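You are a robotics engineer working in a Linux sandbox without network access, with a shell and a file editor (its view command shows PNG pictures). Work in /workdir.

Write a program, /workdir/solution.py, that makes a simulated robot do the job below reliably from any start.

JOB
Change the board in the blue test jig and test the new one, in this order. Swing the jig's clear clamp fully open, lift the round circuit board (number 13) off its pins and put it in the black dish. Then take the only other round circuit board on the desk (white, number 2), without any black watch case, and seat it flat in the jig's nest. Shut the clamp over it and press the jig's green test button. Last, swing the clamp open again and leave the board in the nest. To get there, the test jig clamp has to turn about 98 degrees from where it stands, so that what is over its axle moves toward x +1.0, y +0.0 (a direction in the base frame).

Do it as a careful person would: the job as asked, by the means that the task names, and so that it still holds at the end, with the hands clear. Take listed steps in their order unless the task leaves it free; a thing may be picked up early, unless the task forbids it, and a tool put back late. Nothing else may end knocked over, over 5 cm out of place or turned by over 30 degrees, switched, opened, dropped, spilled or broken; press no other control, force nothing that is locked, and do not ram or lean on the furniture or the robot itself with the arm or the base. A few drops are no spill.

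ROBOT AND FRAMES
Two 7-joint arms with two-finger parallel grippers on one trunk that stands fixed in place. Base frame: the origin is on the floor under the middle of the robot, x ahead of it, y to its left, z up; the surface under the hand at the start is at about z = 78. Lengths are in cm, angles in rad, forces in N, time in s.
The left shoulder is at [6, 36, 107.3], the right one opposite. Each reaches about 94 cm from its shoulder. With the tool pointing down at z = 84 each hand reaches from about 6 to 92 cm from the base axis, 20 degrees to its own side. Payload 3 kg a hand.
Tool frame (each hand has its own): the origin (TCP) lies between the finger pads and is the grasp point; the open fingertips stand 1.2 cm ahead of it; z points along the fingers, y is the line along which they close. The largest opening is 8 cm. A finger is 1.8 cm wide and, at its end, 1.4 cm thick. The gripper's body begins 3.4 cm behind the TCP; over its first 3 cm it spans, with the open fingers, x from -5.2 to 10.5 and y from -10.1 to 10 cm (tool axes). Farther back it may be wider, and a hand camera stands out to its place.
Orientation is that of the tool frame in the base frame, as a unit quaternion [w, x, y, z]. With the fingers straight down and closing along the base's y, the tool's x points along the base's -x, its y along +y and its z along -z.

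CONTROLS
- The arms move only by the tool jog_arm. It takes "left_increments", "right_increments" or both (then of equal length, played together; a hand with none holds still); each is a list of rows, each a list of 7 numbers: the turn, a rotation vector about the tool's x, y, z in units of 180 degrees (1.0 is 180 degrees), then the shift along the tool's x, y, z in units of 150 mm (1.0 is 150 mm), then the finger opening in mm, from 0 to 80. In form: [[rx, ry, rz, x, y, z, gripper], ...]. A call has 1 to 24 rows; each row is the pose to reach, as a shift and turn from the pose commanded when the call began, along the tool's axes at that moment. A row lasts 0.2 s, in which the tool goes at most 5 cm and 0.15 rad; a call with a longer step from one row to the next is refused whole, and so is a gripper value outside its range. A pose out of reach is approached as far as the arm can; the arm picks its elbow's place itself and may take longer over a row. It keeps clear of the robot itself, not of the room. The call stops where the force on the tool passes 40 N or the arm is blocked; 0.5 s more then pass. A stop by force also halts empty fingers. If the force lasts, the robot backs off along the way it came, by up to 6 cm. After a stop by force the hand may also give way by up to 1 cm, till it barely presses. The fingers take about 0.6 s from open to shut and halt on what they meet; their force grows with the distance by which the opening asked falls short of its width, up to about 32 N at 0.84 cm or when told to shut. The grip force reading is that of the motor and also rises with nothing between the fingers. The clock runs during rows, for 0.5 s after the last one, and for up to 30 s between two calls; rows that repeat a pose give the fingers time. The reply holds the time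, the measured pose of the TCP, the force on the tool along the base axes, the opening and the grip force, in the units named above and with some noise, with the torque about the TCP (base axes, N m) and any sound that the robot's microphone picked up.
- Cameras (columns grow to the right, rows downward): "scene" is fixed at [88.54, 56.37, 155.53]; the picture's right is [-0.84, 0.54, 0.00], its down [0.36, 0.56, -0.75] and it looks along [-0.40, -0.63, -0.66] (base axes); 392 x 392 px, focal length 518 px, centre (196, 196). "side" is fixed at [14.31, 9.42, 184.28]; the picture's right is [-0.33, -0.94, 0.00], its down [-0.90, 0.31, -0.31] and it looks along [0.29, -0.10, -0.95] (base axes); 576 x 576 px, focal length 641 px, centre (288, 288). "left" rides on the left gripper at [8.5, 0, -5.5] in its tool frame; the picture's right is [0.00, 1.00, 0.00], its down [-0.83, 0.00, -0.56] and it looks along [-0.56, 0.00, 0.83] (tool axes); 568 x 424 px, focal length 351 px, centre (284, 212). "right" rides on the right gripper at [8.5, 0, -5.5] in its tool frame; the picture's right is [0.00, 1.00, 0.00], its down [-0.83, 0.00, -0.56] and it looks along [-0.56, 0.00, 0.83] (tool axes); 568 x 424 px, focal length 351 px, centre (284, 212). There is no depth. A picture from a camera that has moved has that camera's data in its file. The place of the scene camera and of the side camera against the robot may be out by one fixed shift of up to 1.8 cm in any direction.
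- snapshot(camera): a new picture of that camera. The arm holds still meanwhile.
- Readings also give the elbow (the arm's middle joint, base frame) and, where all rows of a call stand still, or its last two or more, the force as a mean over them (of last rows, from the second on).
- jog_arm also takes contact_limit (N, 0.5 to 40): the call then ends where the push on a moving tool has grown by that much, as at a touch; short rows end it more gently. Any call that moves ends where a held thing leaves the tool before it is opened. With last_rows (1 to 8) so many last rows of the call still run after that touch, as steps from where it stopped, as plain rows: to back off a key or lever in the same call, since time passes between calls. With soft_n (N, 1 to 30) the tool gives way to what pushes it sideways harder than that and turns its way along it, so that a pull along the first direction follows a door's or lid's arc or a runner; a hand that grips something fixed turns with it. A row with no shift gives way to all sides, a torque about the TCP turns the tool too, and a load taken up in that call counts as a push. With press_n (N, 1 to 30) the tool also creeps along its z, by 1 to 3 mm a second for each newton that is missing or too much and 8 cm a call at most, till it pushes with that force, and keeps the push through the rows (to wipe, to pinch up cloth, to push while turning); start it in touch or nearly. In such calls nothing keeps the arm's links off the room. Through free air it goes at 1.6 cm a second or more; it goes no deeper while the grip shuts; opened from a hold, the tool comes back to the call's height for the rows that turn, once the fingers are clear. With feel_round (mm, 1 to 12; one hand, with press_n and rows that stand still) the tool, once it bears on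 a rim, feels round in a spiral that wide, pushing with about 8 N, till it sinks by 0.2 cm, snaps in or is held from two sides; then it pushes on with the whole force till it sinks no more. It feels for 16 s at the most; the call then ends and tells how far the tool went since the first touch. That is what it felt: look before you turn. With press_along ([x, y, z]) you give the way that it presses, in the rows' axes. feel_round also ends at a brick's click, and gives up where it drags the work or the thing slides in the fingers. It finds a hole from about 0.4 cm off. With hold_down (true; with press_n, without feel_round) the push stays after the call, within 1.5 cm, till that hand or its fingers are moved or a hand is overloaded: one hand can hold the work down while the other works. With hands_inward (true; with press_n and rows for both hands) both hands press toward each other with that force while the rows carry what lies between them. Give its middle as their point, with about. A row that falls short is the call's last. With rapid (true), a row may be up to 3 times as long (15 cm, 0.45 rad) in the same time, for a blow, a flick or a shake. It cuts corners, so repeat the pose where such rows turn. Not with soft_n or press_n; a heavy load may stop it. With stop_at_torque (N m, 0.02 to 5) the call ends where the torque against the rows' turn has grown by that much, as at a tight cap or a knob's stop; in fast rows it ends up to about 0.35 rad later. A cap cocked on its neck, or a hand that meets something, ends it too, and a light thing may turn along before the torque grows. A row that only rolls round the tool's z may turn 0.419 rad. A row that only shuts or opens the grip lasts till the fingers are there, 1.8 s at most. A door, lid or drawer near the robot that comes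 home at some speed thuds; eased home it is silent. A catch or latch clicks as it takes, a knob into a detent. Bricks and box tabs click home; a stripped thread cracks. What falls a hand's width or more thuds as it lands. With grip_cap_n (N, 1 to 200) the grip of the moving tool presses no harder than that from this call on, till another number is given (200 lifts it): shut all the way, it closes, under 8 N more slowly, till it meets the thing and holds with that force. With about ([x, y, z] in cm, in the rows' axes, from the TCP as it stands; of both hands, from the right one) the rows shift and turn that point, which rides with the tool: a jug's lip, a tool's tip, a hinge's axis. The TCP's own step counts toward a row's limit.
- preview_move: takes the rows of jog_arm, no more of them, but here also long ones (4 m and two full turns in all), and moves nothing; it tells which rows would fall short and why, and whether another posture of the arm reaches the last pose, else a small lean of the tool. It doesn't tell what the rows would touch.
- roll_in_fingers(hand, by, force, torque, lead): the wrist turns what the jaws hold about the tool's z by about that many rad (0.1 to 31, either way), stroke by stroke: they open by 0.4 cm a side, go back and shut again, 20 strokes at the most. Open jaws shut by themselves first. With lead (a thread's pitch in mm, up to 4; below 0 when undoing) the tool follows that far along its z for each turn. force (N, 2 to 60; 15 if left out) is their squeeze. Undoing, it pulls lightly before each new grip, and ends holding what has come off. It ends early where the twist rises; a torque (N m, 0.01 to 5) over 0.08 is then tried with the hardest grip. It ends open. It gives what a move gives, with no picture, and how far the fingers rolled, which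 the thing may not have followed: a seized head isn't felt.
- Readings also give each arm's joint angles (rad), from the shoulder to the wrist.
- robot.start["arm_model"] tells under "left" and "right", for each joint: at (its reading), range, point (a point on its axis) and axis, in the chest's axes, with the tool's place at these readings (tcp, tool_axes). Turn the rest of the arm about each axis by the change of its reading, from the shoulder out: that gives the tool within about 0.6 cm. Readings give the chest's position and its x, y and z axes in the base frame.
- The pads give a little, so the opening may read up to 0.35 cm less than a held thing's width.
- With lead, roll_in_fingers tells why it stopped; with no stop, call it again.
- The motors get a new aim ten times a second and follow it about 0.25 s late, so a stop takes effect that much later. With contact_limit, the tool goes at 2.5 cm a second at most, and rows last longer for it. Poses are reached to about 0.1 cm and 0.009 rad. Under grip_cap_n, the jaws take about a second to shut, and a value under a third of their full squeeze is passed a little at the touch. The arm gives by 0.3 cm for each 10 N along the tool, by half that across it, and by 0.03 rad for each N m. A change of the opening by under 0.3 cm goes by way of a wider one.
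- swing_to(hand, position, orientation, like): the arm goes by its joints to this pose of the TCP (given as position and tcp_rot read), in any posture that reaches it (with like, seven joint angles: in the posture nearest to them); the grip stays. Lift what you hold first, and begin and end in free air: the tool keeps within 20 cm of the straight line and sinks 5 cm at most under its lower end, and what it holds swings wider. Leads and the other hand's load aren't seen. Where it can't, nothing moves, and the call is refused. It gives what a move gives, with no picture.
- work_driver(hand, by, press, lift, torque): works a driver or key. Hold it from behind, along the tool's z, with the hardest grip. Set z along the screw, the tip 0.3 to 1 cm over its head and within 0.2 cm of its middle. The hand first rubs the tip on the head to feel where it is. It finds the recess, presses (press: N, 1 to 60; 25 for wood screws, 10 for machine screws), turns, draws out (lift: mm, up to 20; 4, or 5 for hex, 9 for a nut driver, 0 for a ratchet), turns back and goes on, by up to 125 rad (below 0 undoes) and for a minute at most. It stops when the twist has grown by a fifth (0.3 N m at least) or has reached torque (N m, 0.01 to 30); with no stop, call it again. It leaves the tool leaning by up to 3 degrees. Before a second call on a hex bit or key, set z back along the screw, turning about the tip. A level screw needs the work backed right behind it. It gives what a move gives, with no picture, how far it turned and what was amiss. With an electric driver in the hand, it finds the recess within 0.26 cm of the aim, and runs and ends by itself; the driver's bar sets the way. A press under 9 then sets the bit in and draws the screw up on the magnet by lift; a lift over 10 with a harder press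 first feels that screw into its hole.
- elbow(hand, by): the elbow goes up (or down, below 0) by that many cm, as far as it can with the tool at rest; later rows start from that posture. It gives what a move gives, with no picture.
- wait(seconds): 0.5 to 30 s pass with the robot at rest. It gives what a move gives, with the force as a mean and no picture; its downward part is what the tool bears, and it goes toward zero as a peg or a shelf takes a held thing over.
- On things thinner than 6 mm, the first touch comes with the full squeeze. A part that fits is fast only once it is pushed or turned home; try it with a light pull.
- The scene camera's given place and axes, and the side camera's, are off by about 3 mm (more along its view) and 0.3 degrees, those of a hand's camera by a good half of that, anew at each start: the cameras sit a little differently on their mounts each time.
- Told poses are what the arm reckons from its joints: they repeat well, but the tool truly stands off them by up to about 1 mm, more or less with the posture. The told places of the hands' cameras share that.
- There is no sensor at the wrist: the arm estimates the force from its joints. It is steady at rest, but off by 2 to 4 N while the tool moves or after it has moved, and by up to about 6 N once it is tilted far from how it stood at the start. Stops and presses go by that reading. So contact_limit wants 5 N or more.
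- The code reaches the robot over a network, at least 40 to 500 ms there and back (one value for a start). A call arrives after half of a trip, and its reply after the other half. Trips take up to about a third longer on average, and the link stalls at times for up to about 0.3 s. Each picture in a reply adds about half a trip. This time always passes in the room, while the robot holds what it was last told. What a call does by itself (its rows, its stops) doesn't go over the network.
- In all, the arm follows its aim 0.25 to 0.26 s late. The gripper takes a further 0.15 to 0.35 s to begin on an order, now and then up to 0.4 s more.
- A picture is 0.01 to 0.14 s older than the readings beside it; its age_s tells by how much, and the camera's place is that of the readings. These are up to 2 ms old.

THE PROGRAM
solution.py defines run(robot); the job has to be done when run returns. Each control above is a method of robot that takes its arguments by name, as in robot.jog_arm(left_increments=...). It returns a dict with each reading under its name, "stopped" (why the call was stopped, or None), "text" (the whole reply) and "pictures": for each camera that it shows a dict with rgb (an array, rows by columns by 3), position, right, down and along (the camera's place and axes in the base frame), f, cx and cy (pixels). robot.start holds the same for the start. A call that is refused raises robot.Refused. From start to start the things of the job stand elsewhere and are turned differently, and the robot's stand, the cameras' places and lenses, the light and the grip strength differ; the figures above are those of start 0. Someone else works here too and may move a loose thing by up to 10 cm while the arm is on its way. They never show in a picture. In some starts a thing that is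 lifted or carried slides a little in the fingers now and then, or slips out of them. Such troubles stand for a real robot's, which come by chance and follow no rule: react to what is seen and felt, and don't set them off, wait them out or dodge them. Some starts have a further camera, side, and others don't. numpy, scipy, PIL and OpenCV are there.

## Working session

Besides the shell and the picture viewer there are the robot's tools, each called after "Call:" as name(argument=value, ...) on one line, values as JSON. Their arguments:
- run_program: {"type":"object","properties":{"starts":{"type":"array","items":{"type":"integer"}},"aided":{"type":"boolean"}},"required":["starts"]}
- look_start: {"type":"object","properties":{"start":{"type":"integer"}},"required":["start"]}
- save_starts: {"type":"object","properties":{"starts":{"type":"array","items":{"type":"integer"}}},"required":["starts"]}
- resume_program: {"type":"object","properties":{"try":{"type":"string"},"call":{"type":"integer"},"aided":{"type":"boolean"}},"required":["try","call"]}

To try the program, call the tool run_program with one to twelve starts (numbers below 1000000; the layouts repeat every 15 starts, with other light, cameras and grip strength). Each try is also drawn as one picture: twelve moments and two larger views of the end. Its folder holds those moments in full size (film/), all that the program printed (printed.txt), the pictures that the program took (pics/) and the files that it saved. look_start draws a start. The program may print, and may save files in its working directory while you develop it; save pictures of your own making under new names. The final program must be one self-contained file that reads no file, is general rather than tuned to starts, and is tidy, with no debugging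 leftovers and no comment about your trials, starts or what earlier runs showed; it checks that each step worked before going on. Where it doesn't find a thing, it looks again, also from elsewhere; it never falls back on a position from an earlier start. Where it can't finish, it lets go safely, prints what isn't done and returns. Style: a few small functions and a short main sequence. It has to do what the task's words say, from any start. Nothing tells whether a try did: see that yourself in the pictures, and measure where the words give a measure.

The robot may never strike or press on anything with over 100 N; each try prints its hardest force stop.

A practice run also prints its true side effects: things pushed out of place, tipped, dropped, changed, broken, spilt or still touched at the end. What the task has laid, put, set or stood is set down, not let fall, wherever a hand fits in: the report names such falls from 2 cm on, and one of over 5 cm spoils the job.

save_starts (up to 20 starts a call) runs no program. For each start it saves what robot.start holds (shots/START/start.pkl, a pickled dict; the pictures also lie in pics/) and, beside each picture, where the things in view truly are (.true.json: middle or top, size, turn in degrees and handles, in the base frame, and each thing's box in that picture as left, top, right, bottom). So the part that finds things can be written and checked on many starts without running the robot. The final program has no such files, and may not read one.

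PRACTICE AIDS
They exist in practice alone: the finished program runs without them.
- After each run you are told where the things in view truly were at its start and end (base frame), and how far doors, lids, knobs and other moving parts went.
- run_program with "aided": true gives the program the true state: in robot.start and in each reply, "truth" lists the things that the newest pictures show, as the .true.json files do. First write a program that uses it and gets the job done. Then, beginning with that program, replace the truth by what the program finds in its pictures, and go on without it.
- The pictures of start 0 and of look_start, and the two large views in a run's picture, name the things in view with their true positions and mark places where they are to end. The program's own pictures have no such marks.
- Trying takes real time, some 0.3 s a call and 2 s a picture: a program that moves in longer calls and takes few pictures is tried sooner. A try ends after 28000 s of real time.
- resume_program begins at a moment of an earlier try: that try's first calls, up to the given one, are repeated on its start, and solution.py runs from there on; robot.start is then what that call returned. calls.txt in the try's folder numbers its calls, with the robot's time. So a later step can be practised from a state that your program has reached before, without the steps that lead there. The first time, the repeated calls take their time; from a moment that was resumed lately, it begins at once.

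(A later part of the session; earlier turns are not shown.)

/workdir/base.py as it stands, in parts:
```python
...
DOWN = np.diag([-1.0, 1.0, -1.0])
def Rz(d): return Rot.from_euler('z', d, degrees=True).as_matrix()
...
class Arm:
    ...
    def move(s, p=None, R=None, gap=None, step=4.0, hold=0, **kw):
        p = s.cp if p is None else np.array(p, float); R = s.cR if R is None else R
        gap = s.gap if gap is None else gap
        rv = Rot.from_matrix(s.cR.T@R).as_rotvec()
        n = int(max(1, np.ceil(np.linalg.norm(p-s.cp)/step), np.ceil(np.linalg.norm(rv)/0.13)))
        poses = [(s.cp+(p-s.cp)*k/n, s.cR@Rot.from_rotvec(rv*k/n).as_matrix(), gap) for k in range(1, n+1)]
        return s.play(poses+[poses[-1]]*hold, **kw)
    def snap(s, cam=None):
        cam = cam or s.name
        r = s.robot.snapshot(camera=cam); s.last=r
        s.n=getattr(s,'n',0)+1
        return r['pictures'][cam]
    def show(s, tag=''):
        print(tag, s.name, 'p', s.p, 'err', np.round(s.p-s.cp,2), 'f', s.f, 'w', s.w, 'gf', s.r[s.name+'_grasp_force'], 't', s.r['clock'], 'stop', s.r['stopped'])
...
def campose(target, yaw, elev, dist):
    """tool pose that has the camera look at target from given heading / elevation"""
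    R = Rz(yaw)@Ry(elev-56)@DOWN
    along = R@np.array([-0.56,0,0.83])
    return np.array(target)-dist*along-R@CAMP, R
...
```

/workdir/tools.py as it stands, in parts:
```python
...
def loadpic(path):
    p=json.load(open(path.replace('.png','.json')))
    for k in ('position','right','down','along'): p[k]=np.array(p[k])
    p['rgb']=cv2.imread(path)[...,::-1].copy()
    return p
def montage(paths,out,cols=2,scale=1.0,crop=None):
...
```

Call:
run_program(starts=[0], aided=true)

```text
start 0: the program ran to its end; ended at 38 s after 21 calls; force stops 0; side effects: none; picture: runs/004_start0/film.png
truly, at the start (base frame, cm): test jig clamp middle [66.7, 11.5, 83.7], turned to 0.0 degrees (shut 0.0, open 100.0); circuit board middle [66.7, 11.5, 82.5], turned -90.0 degrees; parts dish middle [30.3, -4.6, 79.2], turned 9.0 degrees; circuit board middle [74.6, -20.7, 79.5], turned -90.0 degrees; test jig nest top [66.7, 11.5, 82.0], turned -90.0 degrees; test jig test button middle [58.4, 8.5, 82.1], slid to -0.0 (shut 0.0, open 0.2); charger power switch middle [53.7, 39.9, 81.7], slid to 0.0 (shut 0.0, open 1.2); charger middle [56.5, 31.5, 79.7], turned -90.0 degrees; wristwatch middle [67.1, -20.2, 80.2], turned -90.0 degrees; test jig flash button middle [58.4, 12.9, 82.1], slid to -0.0 (shut 0.0, open 0.2); first part of the stud strap middle [68.2, -16.7, 79.6], turned to -0.3 degrees (shut -40.0, open 40.0); first part of the holed strap middle [69.4, -22.8, 79.6], turned to 0.3 degrees (shut -40.0, open 40.0); twin-tip probe middle [68.0, 34.9, 78.6], turned -90.0 degrees; second part of the stud strap middle [70.2, -15.5, 79.1], turned to -0.1 degrees (shut -40.0, open 40.0); second part of the holed strap middle [71.4, -21.8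, 79.2], turned to 0.4 degrees (shut -40.0, open 40.0); third part of the holed strap middle [72.6, -19.7, 79.0], turned to 0.1 degrees (shut -40.0, open 40.0)
truly, at the end (base frame, cm): test jig clamp middle [66.7, 11.5, 83.7], turned to 0.0 degrees (shut 0.0, open 100.0); circuit board middle [66.7, 11.5, 82.5], turned -90.0 degrees; parts dish middle [30.3, -4.6, 79.2], turned 9.0 degrees; circuit board middle [74.6, -20.7, 79.5], turned -90.0 degrees; test jig nest top [66.7, 11.5, 82.0], turned -90.0 degrees; test jig test button middle [58.4, 8.5, 82.1], slid to -0.0 (shut 0.0, open 0.2); charger middle [56.5, 31.5, 79.7], turned -90.0 degrees; wristwatch middle [67.1, -20.2, 80.2], turned -90.0 degrees; test jig flash button middle [58.4, 12.9, 82.1], slid to -0.0 (shut 0.0, open 0.2); first part of the holed strap middle [69.4, -22.8, 79.6], turned to 0.3 degrees (shut -40.0, open 40.0); first part of the stud strap middle [68.2, -16.7, 79.6], turned to -0.3 degrees (shut -40.0, open 40.0); second part of the holed strap middle [71.4, -21.8, 79.2], turned to 0.4 degrees (shut -40.0, open 40.0); third part of the holed strap middle [72.6, -19.7, 79.0], turned to 0.1 degrees (shut -40.0, open 40.0); second part of the stud strap middle [70.2, -15.5, 79.1], turned to -0.1 degrees (shut -40.0, open 40.0); last part of the holed strap middle [73.1, -17.1, 79.0], turned to -0.0 degrees (shut -40.0, open 40.0); third part of the stud strap middle [72.5, -15.5, 78.9], turned to 0.1 degrees (shut -40.0, open 40.0)
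truly, parts that move: test jig clamp turns from 0 (shut) to 100 (open) degrees: 0 at the start, 0 to 0 on the way, 0 at the end; test jig test button slides from 0 (shut) to 2 (open) mm: -0 at the start, -0 to -0 on the way, -0 at the end; charger power switch slides from 0 (shut) to 12 (open) mm: 0 at the start, 0 to 0 on the way, 0 at the end; test jig flash button slides from 0 (shut) to 2 (open) mm: -0 at the start, -0 to -0 on the way, -0 at the end; first part of the stud strap turns from -40 (shut) to 40 (open) degrees: -0.3 at the start, -0.3 to -0.3 on the way, -0.3 at the end; first part of the holed strap turns from -40 (shut) to 40 (open) degrees: 0.3 at the start, 0.3 to 0.3 on the way, 0.3 at the end; second part of the stud strap turns from -40 (shut) to 40 (open) degrees: -0.1 at the start, -0.1 to -0.1 on the way, -0.1 at the end; second part of the holed strap turns from -40 (shut) to 40 (open) degrees: 0.4 at the start, 0.4 to 0.4 on the way, 0.4 at the end
4, 78.0]], 'lies_open': 1.0}
{'name': 'second part of the stud strap', 'centre': [70.2, -15.5, 79.1], 'moves': 'turns', 'axis': [0.19, 0.05, 0.98], 'pivot': [69.1, -15.9, 79.4], 'now': -0.1, 'shut_open': [-40.0, 40.0]}
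look [65.9 13.8 89.5]
look [66.7 16.  89.4]
{'name': 'probe lead', 'centre': [73.4, 38.5, 78.7], 'corners': [[80.4, 41.8, 78.2], [70.1, 45.8, 82.6], [67.8, 41.4, 78.5], [71.9, 28.9, 78.2]], 'top_z': 82.8}
look [ 78.6 -20.7  85.2]
{'name': 'watch case', 'centre': [75.2, -20.8, 78.6], 'size': [3.9, 3.9, 1.0], 'yaw': 6.0, 'tilt': 0, 'foot_top_z': [78.0, 79.1]}
{'name': 'watch case', 'centre': [79.2, -20.6, 78.6], 'size': [3.9, 3.9, 1.0], 'yaw': -7.0, 'tilt': 0, 'foot_top_z': [78.0, 79.1]}
{'name': 'third part of the holed strap', 'centre': [72.6, -19.7, 79.0], 'moves': 'turns', 'axis': [0.19, 0.05, 0.98], 'pivot': [72.4, -21.0, 79.0], 'now': 0.1, 'shut_open': [-40.0, 40.0]}
{'name': 'watch case', 'centre': [78.9, -24.6, 78.6], 'size': [3.9, 3.9, 1.0], 'yaw': 19.0, 'tilt': 0, 'foot_top_z': [78.0, 79.1]}
{'name': 'second part of the holed strap', 'centre': [71.4, -21.8, 79.2], 'moves': 'turns', 'axis': [0.19, 0.05, 0.98], 'pivot': [70.6, -22.7, 79.4], 'now': 0.4, 'shut_open': [-40.0, 40.0]}
{'name': 'last part of the stud strap', 'centre': [74.7, -16.1, 78.9], 'moves': 'turns', 'axis': [0.19, 0.05, 0.98], 'pivot': [73.8, -15.8, 78.9], 'now': 0.0, 'shut_open': [-40.0, 40.0]}
{'name': 'last part of the holed strap', 'centre': [73.1, -17.1, 79.0], 'moves': 'turns', 'axis': [0.19, 0.05, 0.98], 'pivot': [73.1, -18.4, 78.9], 'now': -0.0, 'shut_open': [-40.0, 40.0]}
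{'name': 'watch case', 'centre': [74.3, -24.9, 78.6], 'size': [3.9, 3.9, 1.0], 'yaw': 32.0, 'tilt': 0, 'foot_top_z': [78.0, 79.1]}
{'name': 'first part of the holed strap', 'centre': [69.4, -22.8, 79.6], 'moves': 'turns', 'axis': [0.19, 0.05, 0.98], 'pivot': [68.3, -23.1, 79.8], 'now': 0.3, 'shut_open': [-40.0, 40.0]}
{'name': 'third part of the stud strap', 'centre': [72.5, -15.5, 78.9], 'moves': 'turns', 'axis': [0.19, 0.05, 0.98], 'pivot': [71.4, -15.2, 78.9], 'now': 0.1, 'shut_open': [-40.0, 40.0]}
look [ 78.6 -20.7  95.2]
{'name': 'wristwatch', 'centre': [67.1, -20.2, 80.2], 'size': [5.8, 2.8, 4.3], 'yaw': -90.0, 'tilt': 2, 'foot_top_z': [77.9, 82.4]}
{'name': 'first part of the stud strap', 'centre': [68.2, -16.7, 79.6], 'moves': 'turns', 'axis': [0.19, 0.05, 0.98], 'pivot': [67.5, -17.4, 79.7], 'now': -0.3, 'shut_open': [-40.0, 40.0]}
look [ 75.5 -21.8  87.2]
look [ 74.6 -18.8  87. ]
```

```bash
cd /workdir; head -c 5000 runs/004_start0/printed.txt; ls runs/004_start0/pics/*.png; python3 -c "
from tools import *
import glob
montage(sorted(glob.glob('runs/004_start0/pics/*_left.png'))[1:],'pics/a.png',2,3,(134,92,434,332))
montage(sorted(glob.glob('runs/004_start0/pics/*_right.png'))[1:],'pics/b.png',2,3,(134,92,434,332))"
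```

```text
look [69.8 11.5 88.3]
{'name': 'test jig clamp', 'centre': [66.7, 11.5, 83.7], 'handles': [[64.3, 11.5, 85.3]], 'moves': 'turns', 'axis': [0.0, 1.0, 0.0], 'pivot': [70.3, 11.5, 83.6], 'now': 0.0, 'shut_open': [0.0, 100.0]}
{'name': 'circuit board', 'centre': [66.7, 11.5, 82.5], 'size': [3.5, 3.5, 0.8], 'yaw': -90.0, 'tilt': 0, 'foot_top_z': [82.1, 82.9]}
{'name': 'parts dish', 'centre': [30.3, -4.6, 79.2], 'size': [8.9, 8.7, 2.4], 'yaw': 9.0, 'tilt': 0, 'foot_top_z': [78.0, 80.4]}
{'name': 'circuit board', 'centre': [74.6, -20.7, 79.5], 'size': [3.5, 3.5, 0.8], 'yaw': -90.0, 'tilt': 0, 'foot_top_z': [79.1, 79.9]}
{'name': 'test jig nest', 'top': [66.7, 11.5, 82.0], 'size': [4.1, 4.1], 'yaw': -90.0}
{'name': 'test jig test button', 'centre': [58.4, 8.5, 82.1], 'handles': [[58.4, 8.5, 82.4]], 'moves': 'slides', 'axis': [0.0, 0.0, -1.0], 'now': -0.0, 'shut_open': [0.0, 0.2]}
{'name': 'rubber stamp', 'centre': [78.5, 12.5, 81.9], 'size': [6.2, 3.2, 7.8], 'yaw': -90.0, 'tilt': 0, 'foot_top_z': [78.0, 85.8], 'handles': [[78.5, 12.5, 84.1]]}
{'name': 'test jig', 'centre': [61.5, 8.5, 80.9], 'size': [15.0, 20.0, 5.8], 'yaw': -90.0, 'tilt': 0, 'foot_top_z': [78.0, 83.8]}
{'name': 'test jig flash button', 'centre': [58.4, 12.9, 82.1], 'handles': [[58.4, 12.9, 82.4]], 'moves': 'slides', 'axis': [0.0, 0.0, -1.0], 'now': -0.0, 'shut_open': [0.0, 0.2]}
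{'name': 'test jig erase button', 'centre': [58.4, 4.1, 82.1], 'handles': [[58.4, 4.1, 82.4]], 'moves': 'slides', 'axis': [0.0, 0.0, -1.0], 'now': -0.0, 'shut_open': [0.0, 0.2]}
{'name': 'test jig power switch', 'centre': [54.5, 7.9, 82.7], 'handles': [[54.5, 7.9, 82.8]], 'moves': 'slides', 'axis': [0.0, -1.0, 0.0], 'now': 1.2, 'shut_open': [0.0, 1.2]}
{'name': 'label printer print button', 'centre': [85.5, 24.9, 83.6], 'handles': [[85.5, 24.9, 83.9]], 'moves': 'slides', 'axis': [0.0, 0.0, -1.0], 'now': -0.0, 'shut_open': [0.0, 0.2]}
{'name': 'charger cord', 'centre': [90.5, 17.3, 78.6], 'corners': [[115.2, 16.0, 83.5], [62.8, 21.0, 79.2], [62.8, 21.0, 79.2], [115.2, 15.9, 82.9]], 'top_z': 83.5}
{'name': 'label printer power switch', 'centre': [85.0, 31.0, 84.2], 'handles': [[85.0, 31.0, 84.3]], 'moves': 'slides', 'axis': [0.0, -1.0, 0.0], 'now': 0.0, 'shut_open': [0.0, 1.2]}
{'name': 'label printer', 'centre': [85.6, 28.5, 82.5], 'size': [11.5, 18.9, 8.9], 'yaw': -90.0, 'tilt': 0, 'foot_top_z': [78.0, 86.9]}
{'name': 'charger', 'centre': [56.5, 31.5, 79.7], 'size': [25.0, 12.5, 3.4], 'yaw': -90.0, 'tilt': 0, 'foot_top_z': [78.0, 81.4]}
look [62.9 11.5 89.8]
{'name': 'pill pouch', 'centre': [76.5, -11.8, 78.0], 'corners': [[81.0, -16.4, 78.0], [80.1, -6.4, 78.0], [72.1, -7.1, 78.0], [73.0, -17.1, 78.0]], 'top_z': 78.0, 'own_corners': [[72.1, -7.1, 78.0], [73.0, -17.1, 78.0], [81.0, -16.4, 78.0], [80.1, -6.4, 78.0]], 'lies_open': 1.0}
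{'name': 'second part of the stud strap', 'centre': [70.2, -15.5, 79.1], 'moves': 'turns', 'axis': [0.19, 0.05, 0.98], 'pivot': [69.1, -15.9, 79.4], 'now': -0.1, 'shut_open': [-40.0, 40.0]}
look [65.9 13.8 89.5]
look [66.7 16.  89.4]
{'name': 'probe lead', 'centre': [73.4, 38.5, 78.7], 'corners': [[80.4, 41.8, 78.2], [70.1, 45.8, 82.6], [67.8, 41.4, 78.5], [71.9, 28.9, 78.2]], 'top_z': 82.8}
look [ 78.6 -20.7  85.2]
{'name': 'watch case', 'centre': [75.2, -20.8, 78.6], 'size': [3.9, 3.9, 1.0], 'yaw': 6.0, 'tilt': 0, 'foot_top_z': [78.0, 79.1]}
{'name': 'watch case', 'centre': [79.2, -20.6, 78.6], 'size': [3.9, 3.9, 1.0], 'yaw': -7.0, 'tilt': 0, 'foot_top_z': [78.0, 79.1]}
{'name': 'third part of the holed strap', 'centre': [72.6, -19.7, 79.0], 'moves': 'turns', 'axis': [0.19, 0.05, 0.98], 'pivot': [72.4, -21.0, 79.0], 'now': 0.1, 'shut_open': [-40.0, 40.0]}
{'name': 'watch case', 'centre': [78.9, -24.6, 78.6], 'size': [3.9, 3.9, 1.0], 'yaw': 19.0, 'tilt': 0, 'foot_top_z': [78.0, 79.1]}
{'name': 'second part of the holed strap', 'centre': [71.4, -21.8, 79.2], 'moves': 'turns', 'axis': [0.19, 0.05, 0.98], 'pivot': [70.6, -22.7, 79.4], 'now': 0.4, 'shut_open': [-40.0, 40.0]}
{'name': 'last part of the stud strap', 'centre': [74.7, -16.1, 78.9], 'moves': 'turns', 'axis': [0.19, 0.05, 0.98], 'pivot': [73.8, -15.8, 78.9], 'now': 0.0, 'shut_open': [-40.0, 40.0]}
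{'name': 'last part of the holed strap', 'centre': [73.1, -17.1, 79.0], 'moves': 'turns', 'axis': [0.19, 0.05, 0.98], 'pivot': [73.1, -18.4, 78.9], 'now': -0.0, 'shut_open': [-40.0, 40.0]}
{'name': 'watch case', 'centre': [74.3, -24.9, 78.6], 'size': [3.9, 3.9, 1.0], 'yaw': 32.0, 'tilt': 0, 'foot_top_z': [78.0, 79.1]}
{'name': 'first part of the holed strap', 'centre': [69.4, -22.8, 79.6], 'moves': 'turns', 'axis': [0.19, 0.05, 0.98], 'pivot': [68.3, -23.1, 79.8], 'now': 0.3, 'shut_open': [-40.0, 40.0]}
{'name': 'third part of the stud strap', 'centre': [72.5, -15.5, 78.9], 'moves': 'turns', 'axis': [0.19, 0.05, 0.98], 'pivot': [71.4, -15.2, 78.9], 'now': 0.1, 'shut_open': [-40.0, 40.0]}
look [ 78.6 -20.7  95.2]
{'name': 'wristwatch', 'centre': [67.1, -20.2, 80.2], 'size': [5.8, 2.8, 4.3], 'yruns/004_start0/pics/000_left.png
runs/004_start0/pics/000_right.png
runs/004_start0/pics/000_scene.png
runs/004_start0/pics/000_side.png
runs/004_start0/pics/003_left.png
runs/004_start0/pics/006_left.png
runs/004_start0/pics/008_left.png
runs/004_start0/pics/011_left.png
runs/004_start0/pics/017_right.png
runs/004_start0/pics/020_right.png
runs/004_start0/pics/022_right.png
runs/004_start0/pics/025_right.png
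```

View /workdir/pics/a.png

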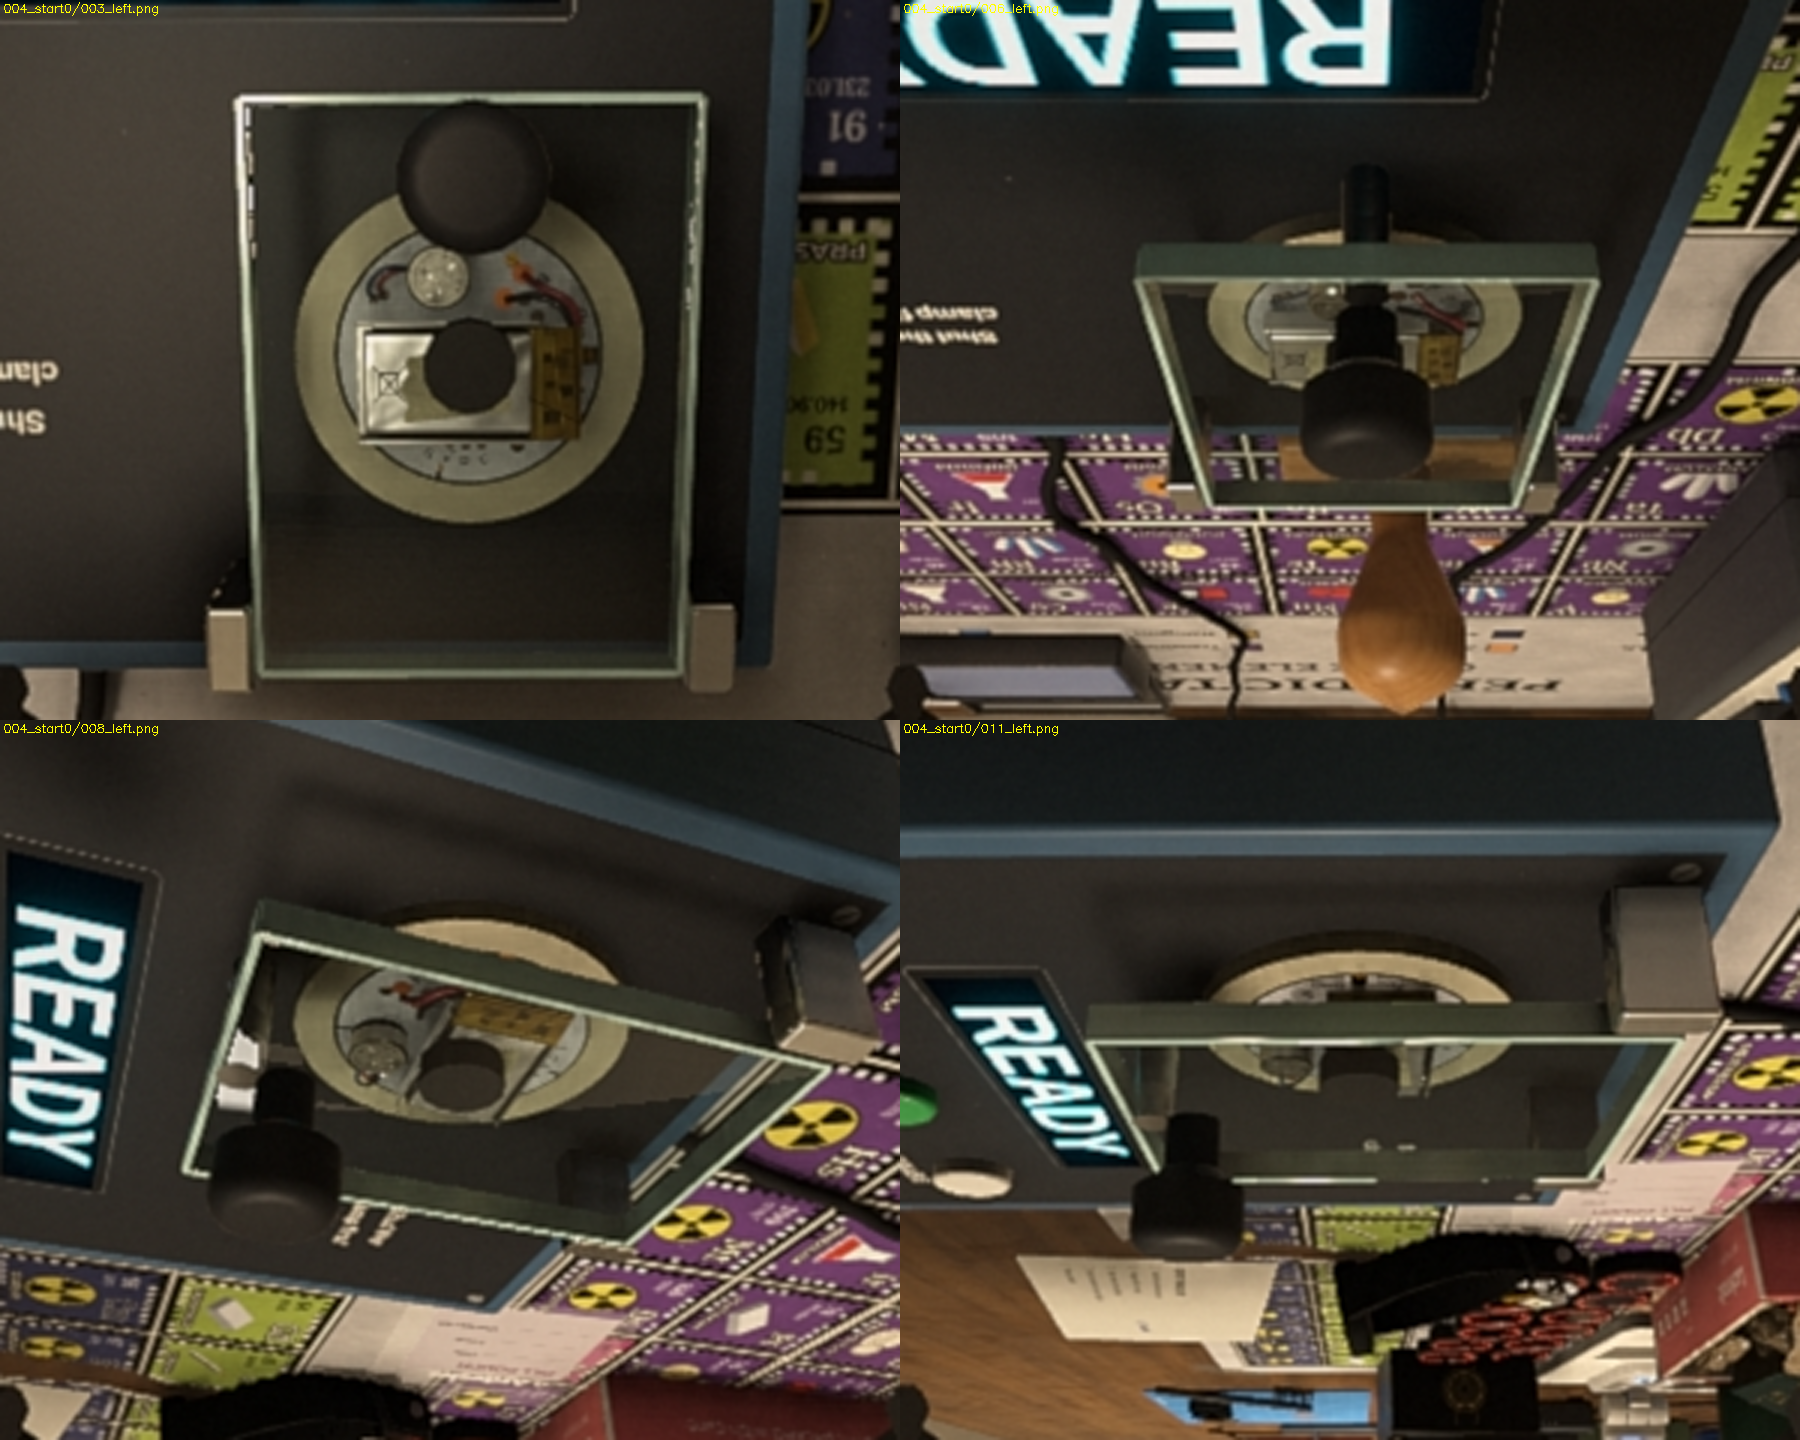

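View /workdir/pics/b.png

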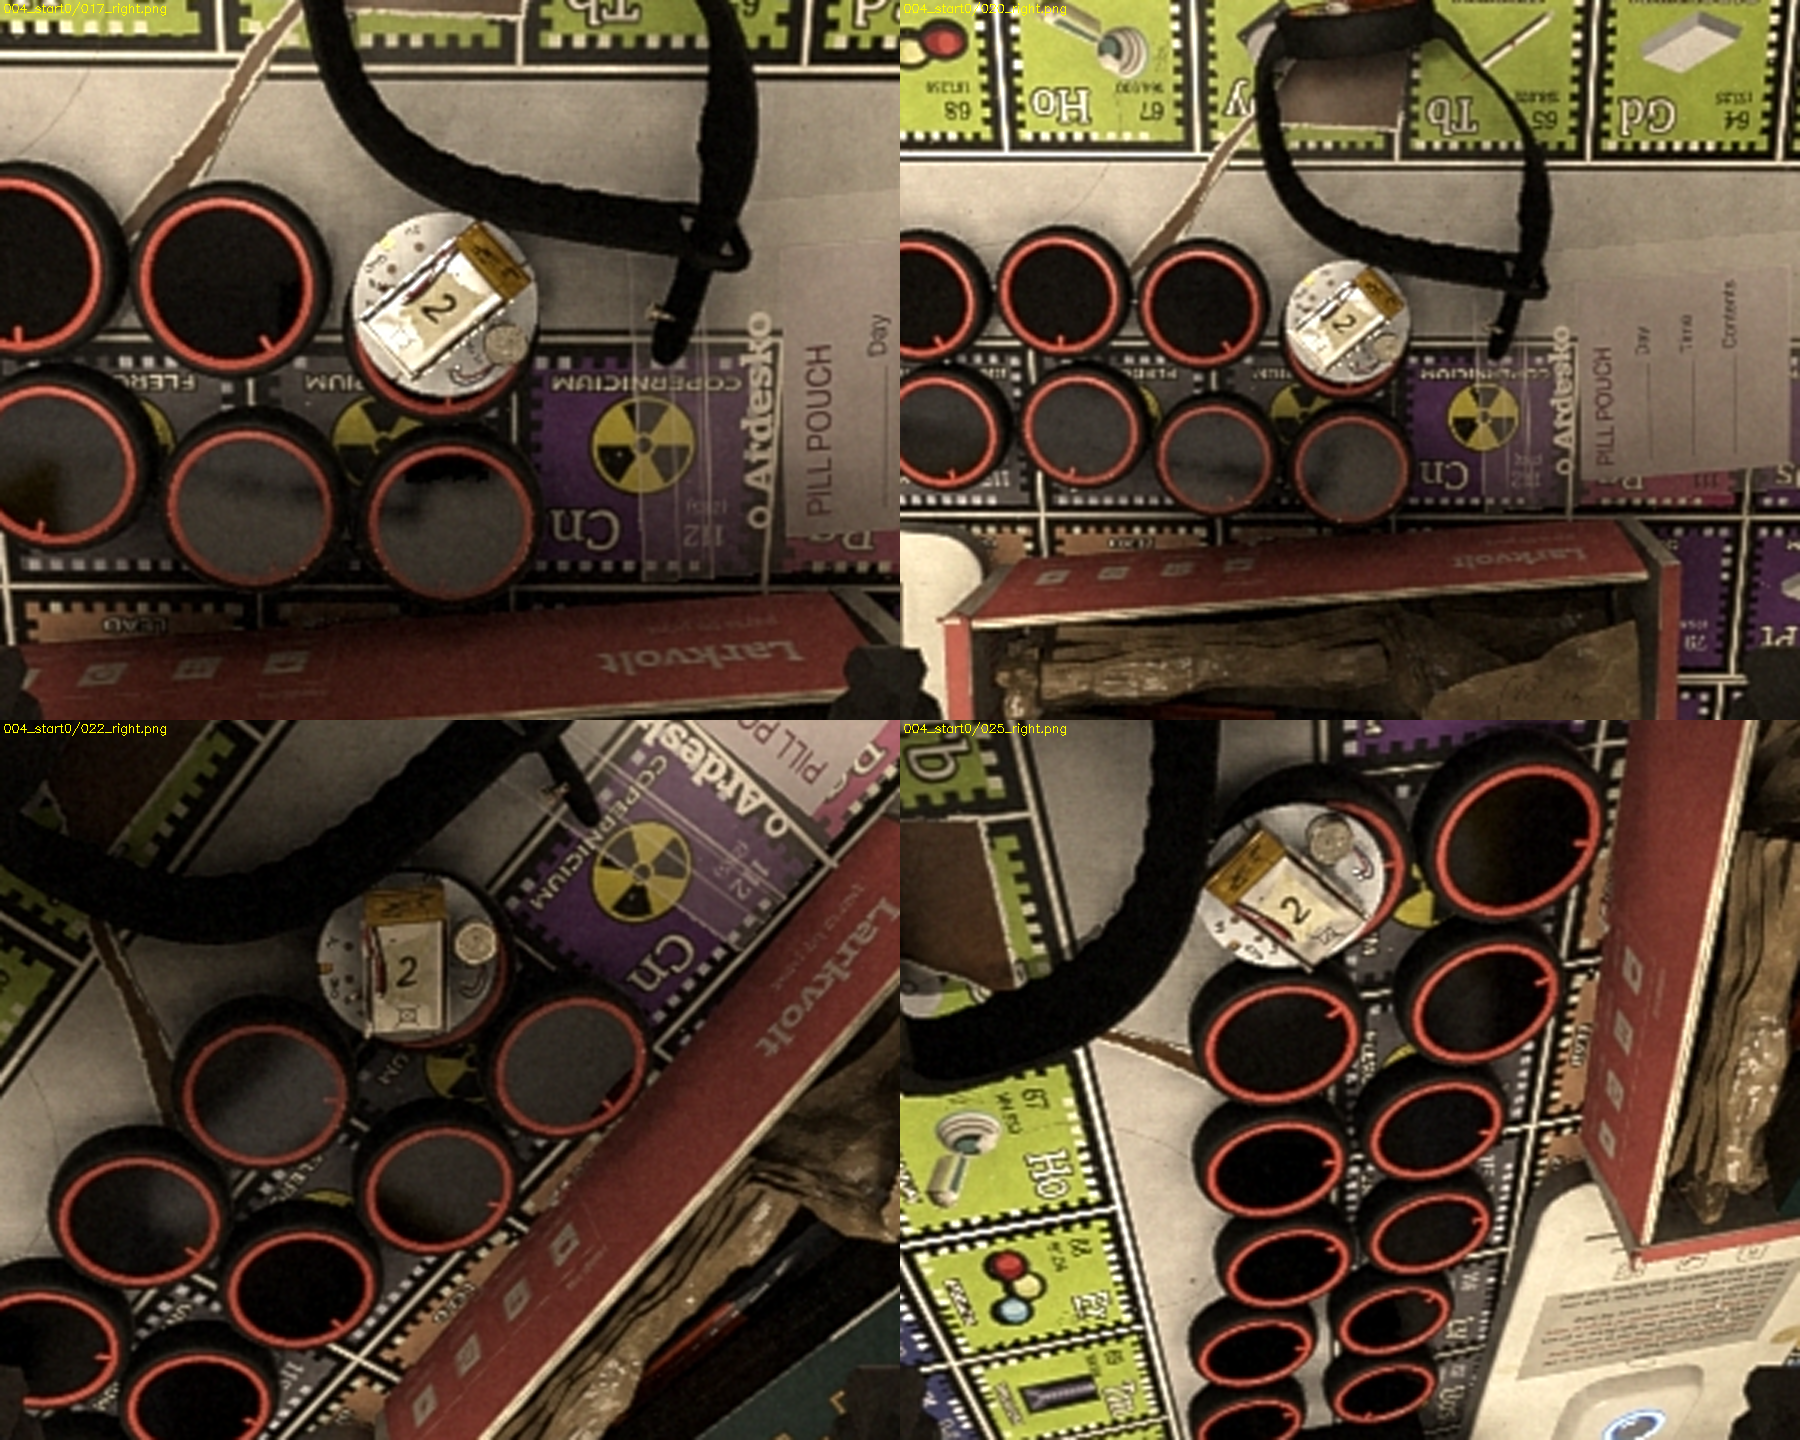

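```bash
cd /workdir; cat > e1.py <<'E'
def run(robot):
    L, Rr = Arm(robot,'left'), Arm(robot,'right')
    def look(A,T,yaw,el,d):
        p,R=campose(T,yaw,el,d); print('look',np.round(p,1)); A.move(p,R,hold=2); A.show(); A.snap()
    T=np.array([50,-12,110.])
    Rr.move(T,DOWN,gap=30,hold=3); Rr.show(); Rr.snap()
    look(L,T+[-2,0,3],-90,5,38)
    Rr.move(T,Rz(90)@DOWN,gap=30,hold=3); Rr.show(); L.snap()
    Rr.move(T,Rz(-60)@DOWN,gap=30,hold=3); Rr.show(); L.snap()
    Rr.move(T,Rz(0)@DOWN,gap=0,hold=3); Rr.show(); L.snap(); Rr.snap()
E
cat base.py e1.py > solution.py
```

```text
(no output)
```

Call:
run_program(starts=[0], aided=true)

```text
start 0: the program ran to its end; ended at 23 s after 11 calls; force stops 0; side effects: none; picture: runs/005_start0/film.png
truly, at the start (base frame, cm): test jig clamp middle [66.7, 11.5, 83.7], turned to 0.0 degrees (shut 0.0, open 100.0); circuit board middle [66.7, 11.5, 82.5], turned -90.0 degrees; parts dish middle [30.3, -4.6, 79.2], turned 9.0 degrees; circuit board middle [74.6, -20.7, 79.5], turned -90.0 degrees; test jig nest top [66.7, 11.5, 82.0], turned -90.0 degrees; test jig test button middle [58.4, 8.5, 82.1], slid to -0.0 (shut 0.0, open 0.2); charger power switch middle [53.7, 39.9, 81.7], slid to 0.0 (shut 0.0, open 1.2); charger middle [56.5, 31.5, 79.7], turned -90.0 degrees; wristwatch middle [67.1, -20.2, 80.2], turned -90.0 degrees; test jig flash button middle [58.4, 12.9, 82.1], slid to -0.0 (shut 0.0, open 0.2); first part of the stud strap middle [68.2, -16.7, 79.6], turned to -0.3 degrees (shut -40.0, open 40.0); first part of the holed strap middle [69.4, -22.8, 79.6], turned to 0.3 degrees (shut -40.0, open 40.0); twin-tip probe middle [68.0, 34.9, 78.6], turned -90.0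 degrees; second part of the stud strap middle [70.2, -15.5, 79.1], turned to -0.1 degrees (shut -40.0, open 40.0); second part of the holed strap middle [71.4, -21.8, 79.2], turned to 0.4 degrees (shut -40.0, open 40.0); third part of the holed strap middle [72.6, -19.7, 79.0], turned to 0.1 degrees (shut -40.0, open 40.0)
truly, at the end (base frame, cm): test jig clamp middle [66.7, 11.5, 83.7], turned to 0.0 degrees (shut 0.0, open 100.0); circuit board middle [66.7, 11.5, 82.5], turned -90.0 degrees; parts dish middle [30.3, -4.6, 79.2], turned 9.0 degrees; circuit board middle [74.6, -20.7, 79.5], turned -90.0 degrees; test jig nest top [66.7, 11.5, 82.0], turned -90.0 degrees; test jig test button middle [58.4, 8.5, 82.1], slid to -0.0 (shut 0.0, open 0.2); test jig erase button middle [58.4, 4.1, 82.1], slid to -0.0 (shut 0.0, open 0.2); test jig power switch middle [54.5, 7.9, 82.7], slid to 1.2 (shut 0.0, open 1.2); wristwatch middle [67.1, -20.2, 80.2], turned -90.0 degrees; first part of the stud strap middle [68.2, -16.7, 79.6], turned to -0.3 degrees (shut -40.0, open 40.0); second part of the stud strap middle [70.2, -15.5, 79.1], turned to -0.1 degrees (shut -40.0, open 40.0); build list middle [56.0, -30.7, 78.0], its own corners [[51.8, -19.5, 78.0], [48.9, -40.3, 78.0], [60.3, -41.9, 78.0], [63.2, -21.1, 78.0]], 100% lying open; first part of the holed strap middle [69.4, -22.8, 79.6], turned to 0.3 degrees (shut -40.0, open 40.0); test jig middle [61.5, 8.5, 80.9], turned -90.0 degrees; test jig flash button middle [58.4, 12.9, 82.1], slid to -0.0 (shut 0.0, open 0.2); third part of the stud strap middle [72.5, -15.5, 78.9], turned to 0.1 degrees (shut -40.0, open 40.0)
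truly, parts that move: test jig clamp turns from 0 (shut) to 100 (open) degrees: 0 at the start, 0 to 0 on the way, 0 at the end; test jig test button slides from 0 (shut) to 2 (open) mm: -0 at the start, -0 to -0 on the way, -0 at the end; charger power switch slides from 0 (shut) to 12 (open) mm: 0 at the start, 0 to 0 on the way, 0 at the end; test jig flash button slides from 0 (shut) to 2 (open) mm: -0 at the start, -0 to -0 on the way, -0 at the end; first part of the stud strap turns from -40 (shut) to 40 (open) degrees: -0.3 at the start, -0.3 to -0.3 on the way, -0.3 at the end; first part of the holed strap turns from -40 (shut) to 40 (open) degrees: 0.3 at the start, 0.3 to 0.3 on the way, 0.3 at the end; second part of the stud strap turns from -40 (shut) to 40 (open) degrees: -0.1 at the start, -0.1 to -0.1 on the way, -0.1 at the end; second part of the holed strap turns from -40 (shut) to 40 (open) degrees: 0.4 at the start, 0.4 to 0.4 on the way, 0.4 at the end
 right p [ 50.   -12.   109.97] err [ 0.    0.   -0.03] f [ 0.3  0.3 -1.6] w 2.99 gf 0.0 t 2.1 stop None
look [ 48.   16.3 119.5]
 left p [ 47.98  16.29 119.49] err [-0.02  0.01  0.03] f [-0.6  1.1 -2.3] w 8.0 gf 0.0 t 6.8 stop None
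 right p [ 50.01 -11.98 109.97] err [ 0.01  0.02 -0.03] f [-0.7 -1.  -0.7] w 2.99 gf 0.0 t 11.4 stop None
 right p [ 50.03 -12.   109.96] err [ 0.03  0.   -0.04] f [ 0.4 -0.2 -1.7] w 2.99 gf 0.1 t 17.7 stop None
 right p [ 50.03 -12.01 109.98] err [ 0.03 -0.01 -0.02] f [-0.9  0.2 -1.7] w 0.0 gf 25.6 t 21.7 stop None
```

```bash
cd /workdir; cat >> tools.py <<'E'
def proj(p,X):
    d=np.asarray(X,float)-p['position']; z=d@p['along']
    return np.stack([p['cx']+p['f']*(d@p['right'])/z, p['cy']+p['f']*(d@p['down'])/z],-1)
def ortho(p,o,a,b,n=600,s=0.04):
    u,v=np.meshgrid((np.arange(n)-n/2)*s,(np.arange(n)-n/2)*s)
    X=np.array(o,float)+u[...,None]*np.array(a,float)+v[...,None]*np.array(b,float)
    uv=(proj(p,X)-0.5).astype(np.float32)
    return cv2.remap(p['rgb'],uv[...,0],uv[...,1],cv2.INTER_CUBIC)
def grid(im,s,step=1.0,col=(0,255,255)):
    im=im.copy(); n=im.shape[0]; o=im.copy()
    k=int(n/2*s/step)
    for i in range(-k,k+1):
        c=int(round(n/2+i*step/s)); cc=(255,0,0) if i==0 else col
        cv2.line(o,(c,0),(c,n),cc,1); cv2.line(o,(0,c),(n,c),cc,1)
    return cv2.addWeighted(im,0.75,o,0.25,0)
def gamma(im,g=0.6): return (255*(im/255.)**g).astype(np.uint8)
E
python3 -c "
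from tools import *
import glob
fs=sorted(glob.glob('runs/005_start0/pics/*_left.png'))[1:]
ims=[grid(gamma(ortho(loadpic(f),[50,-12,110],[1,0,0],[0,0,-1],900,0.03))[:,:],0.03)[:600] for f in fs]
montage(ims,'pics/a.png',2,1)
montage(sorted(glob.glob('runs/005_start0/pics/*_right.png'))[1:],'pics/b.png',2,1.6)"
```

```text
(no output)
```

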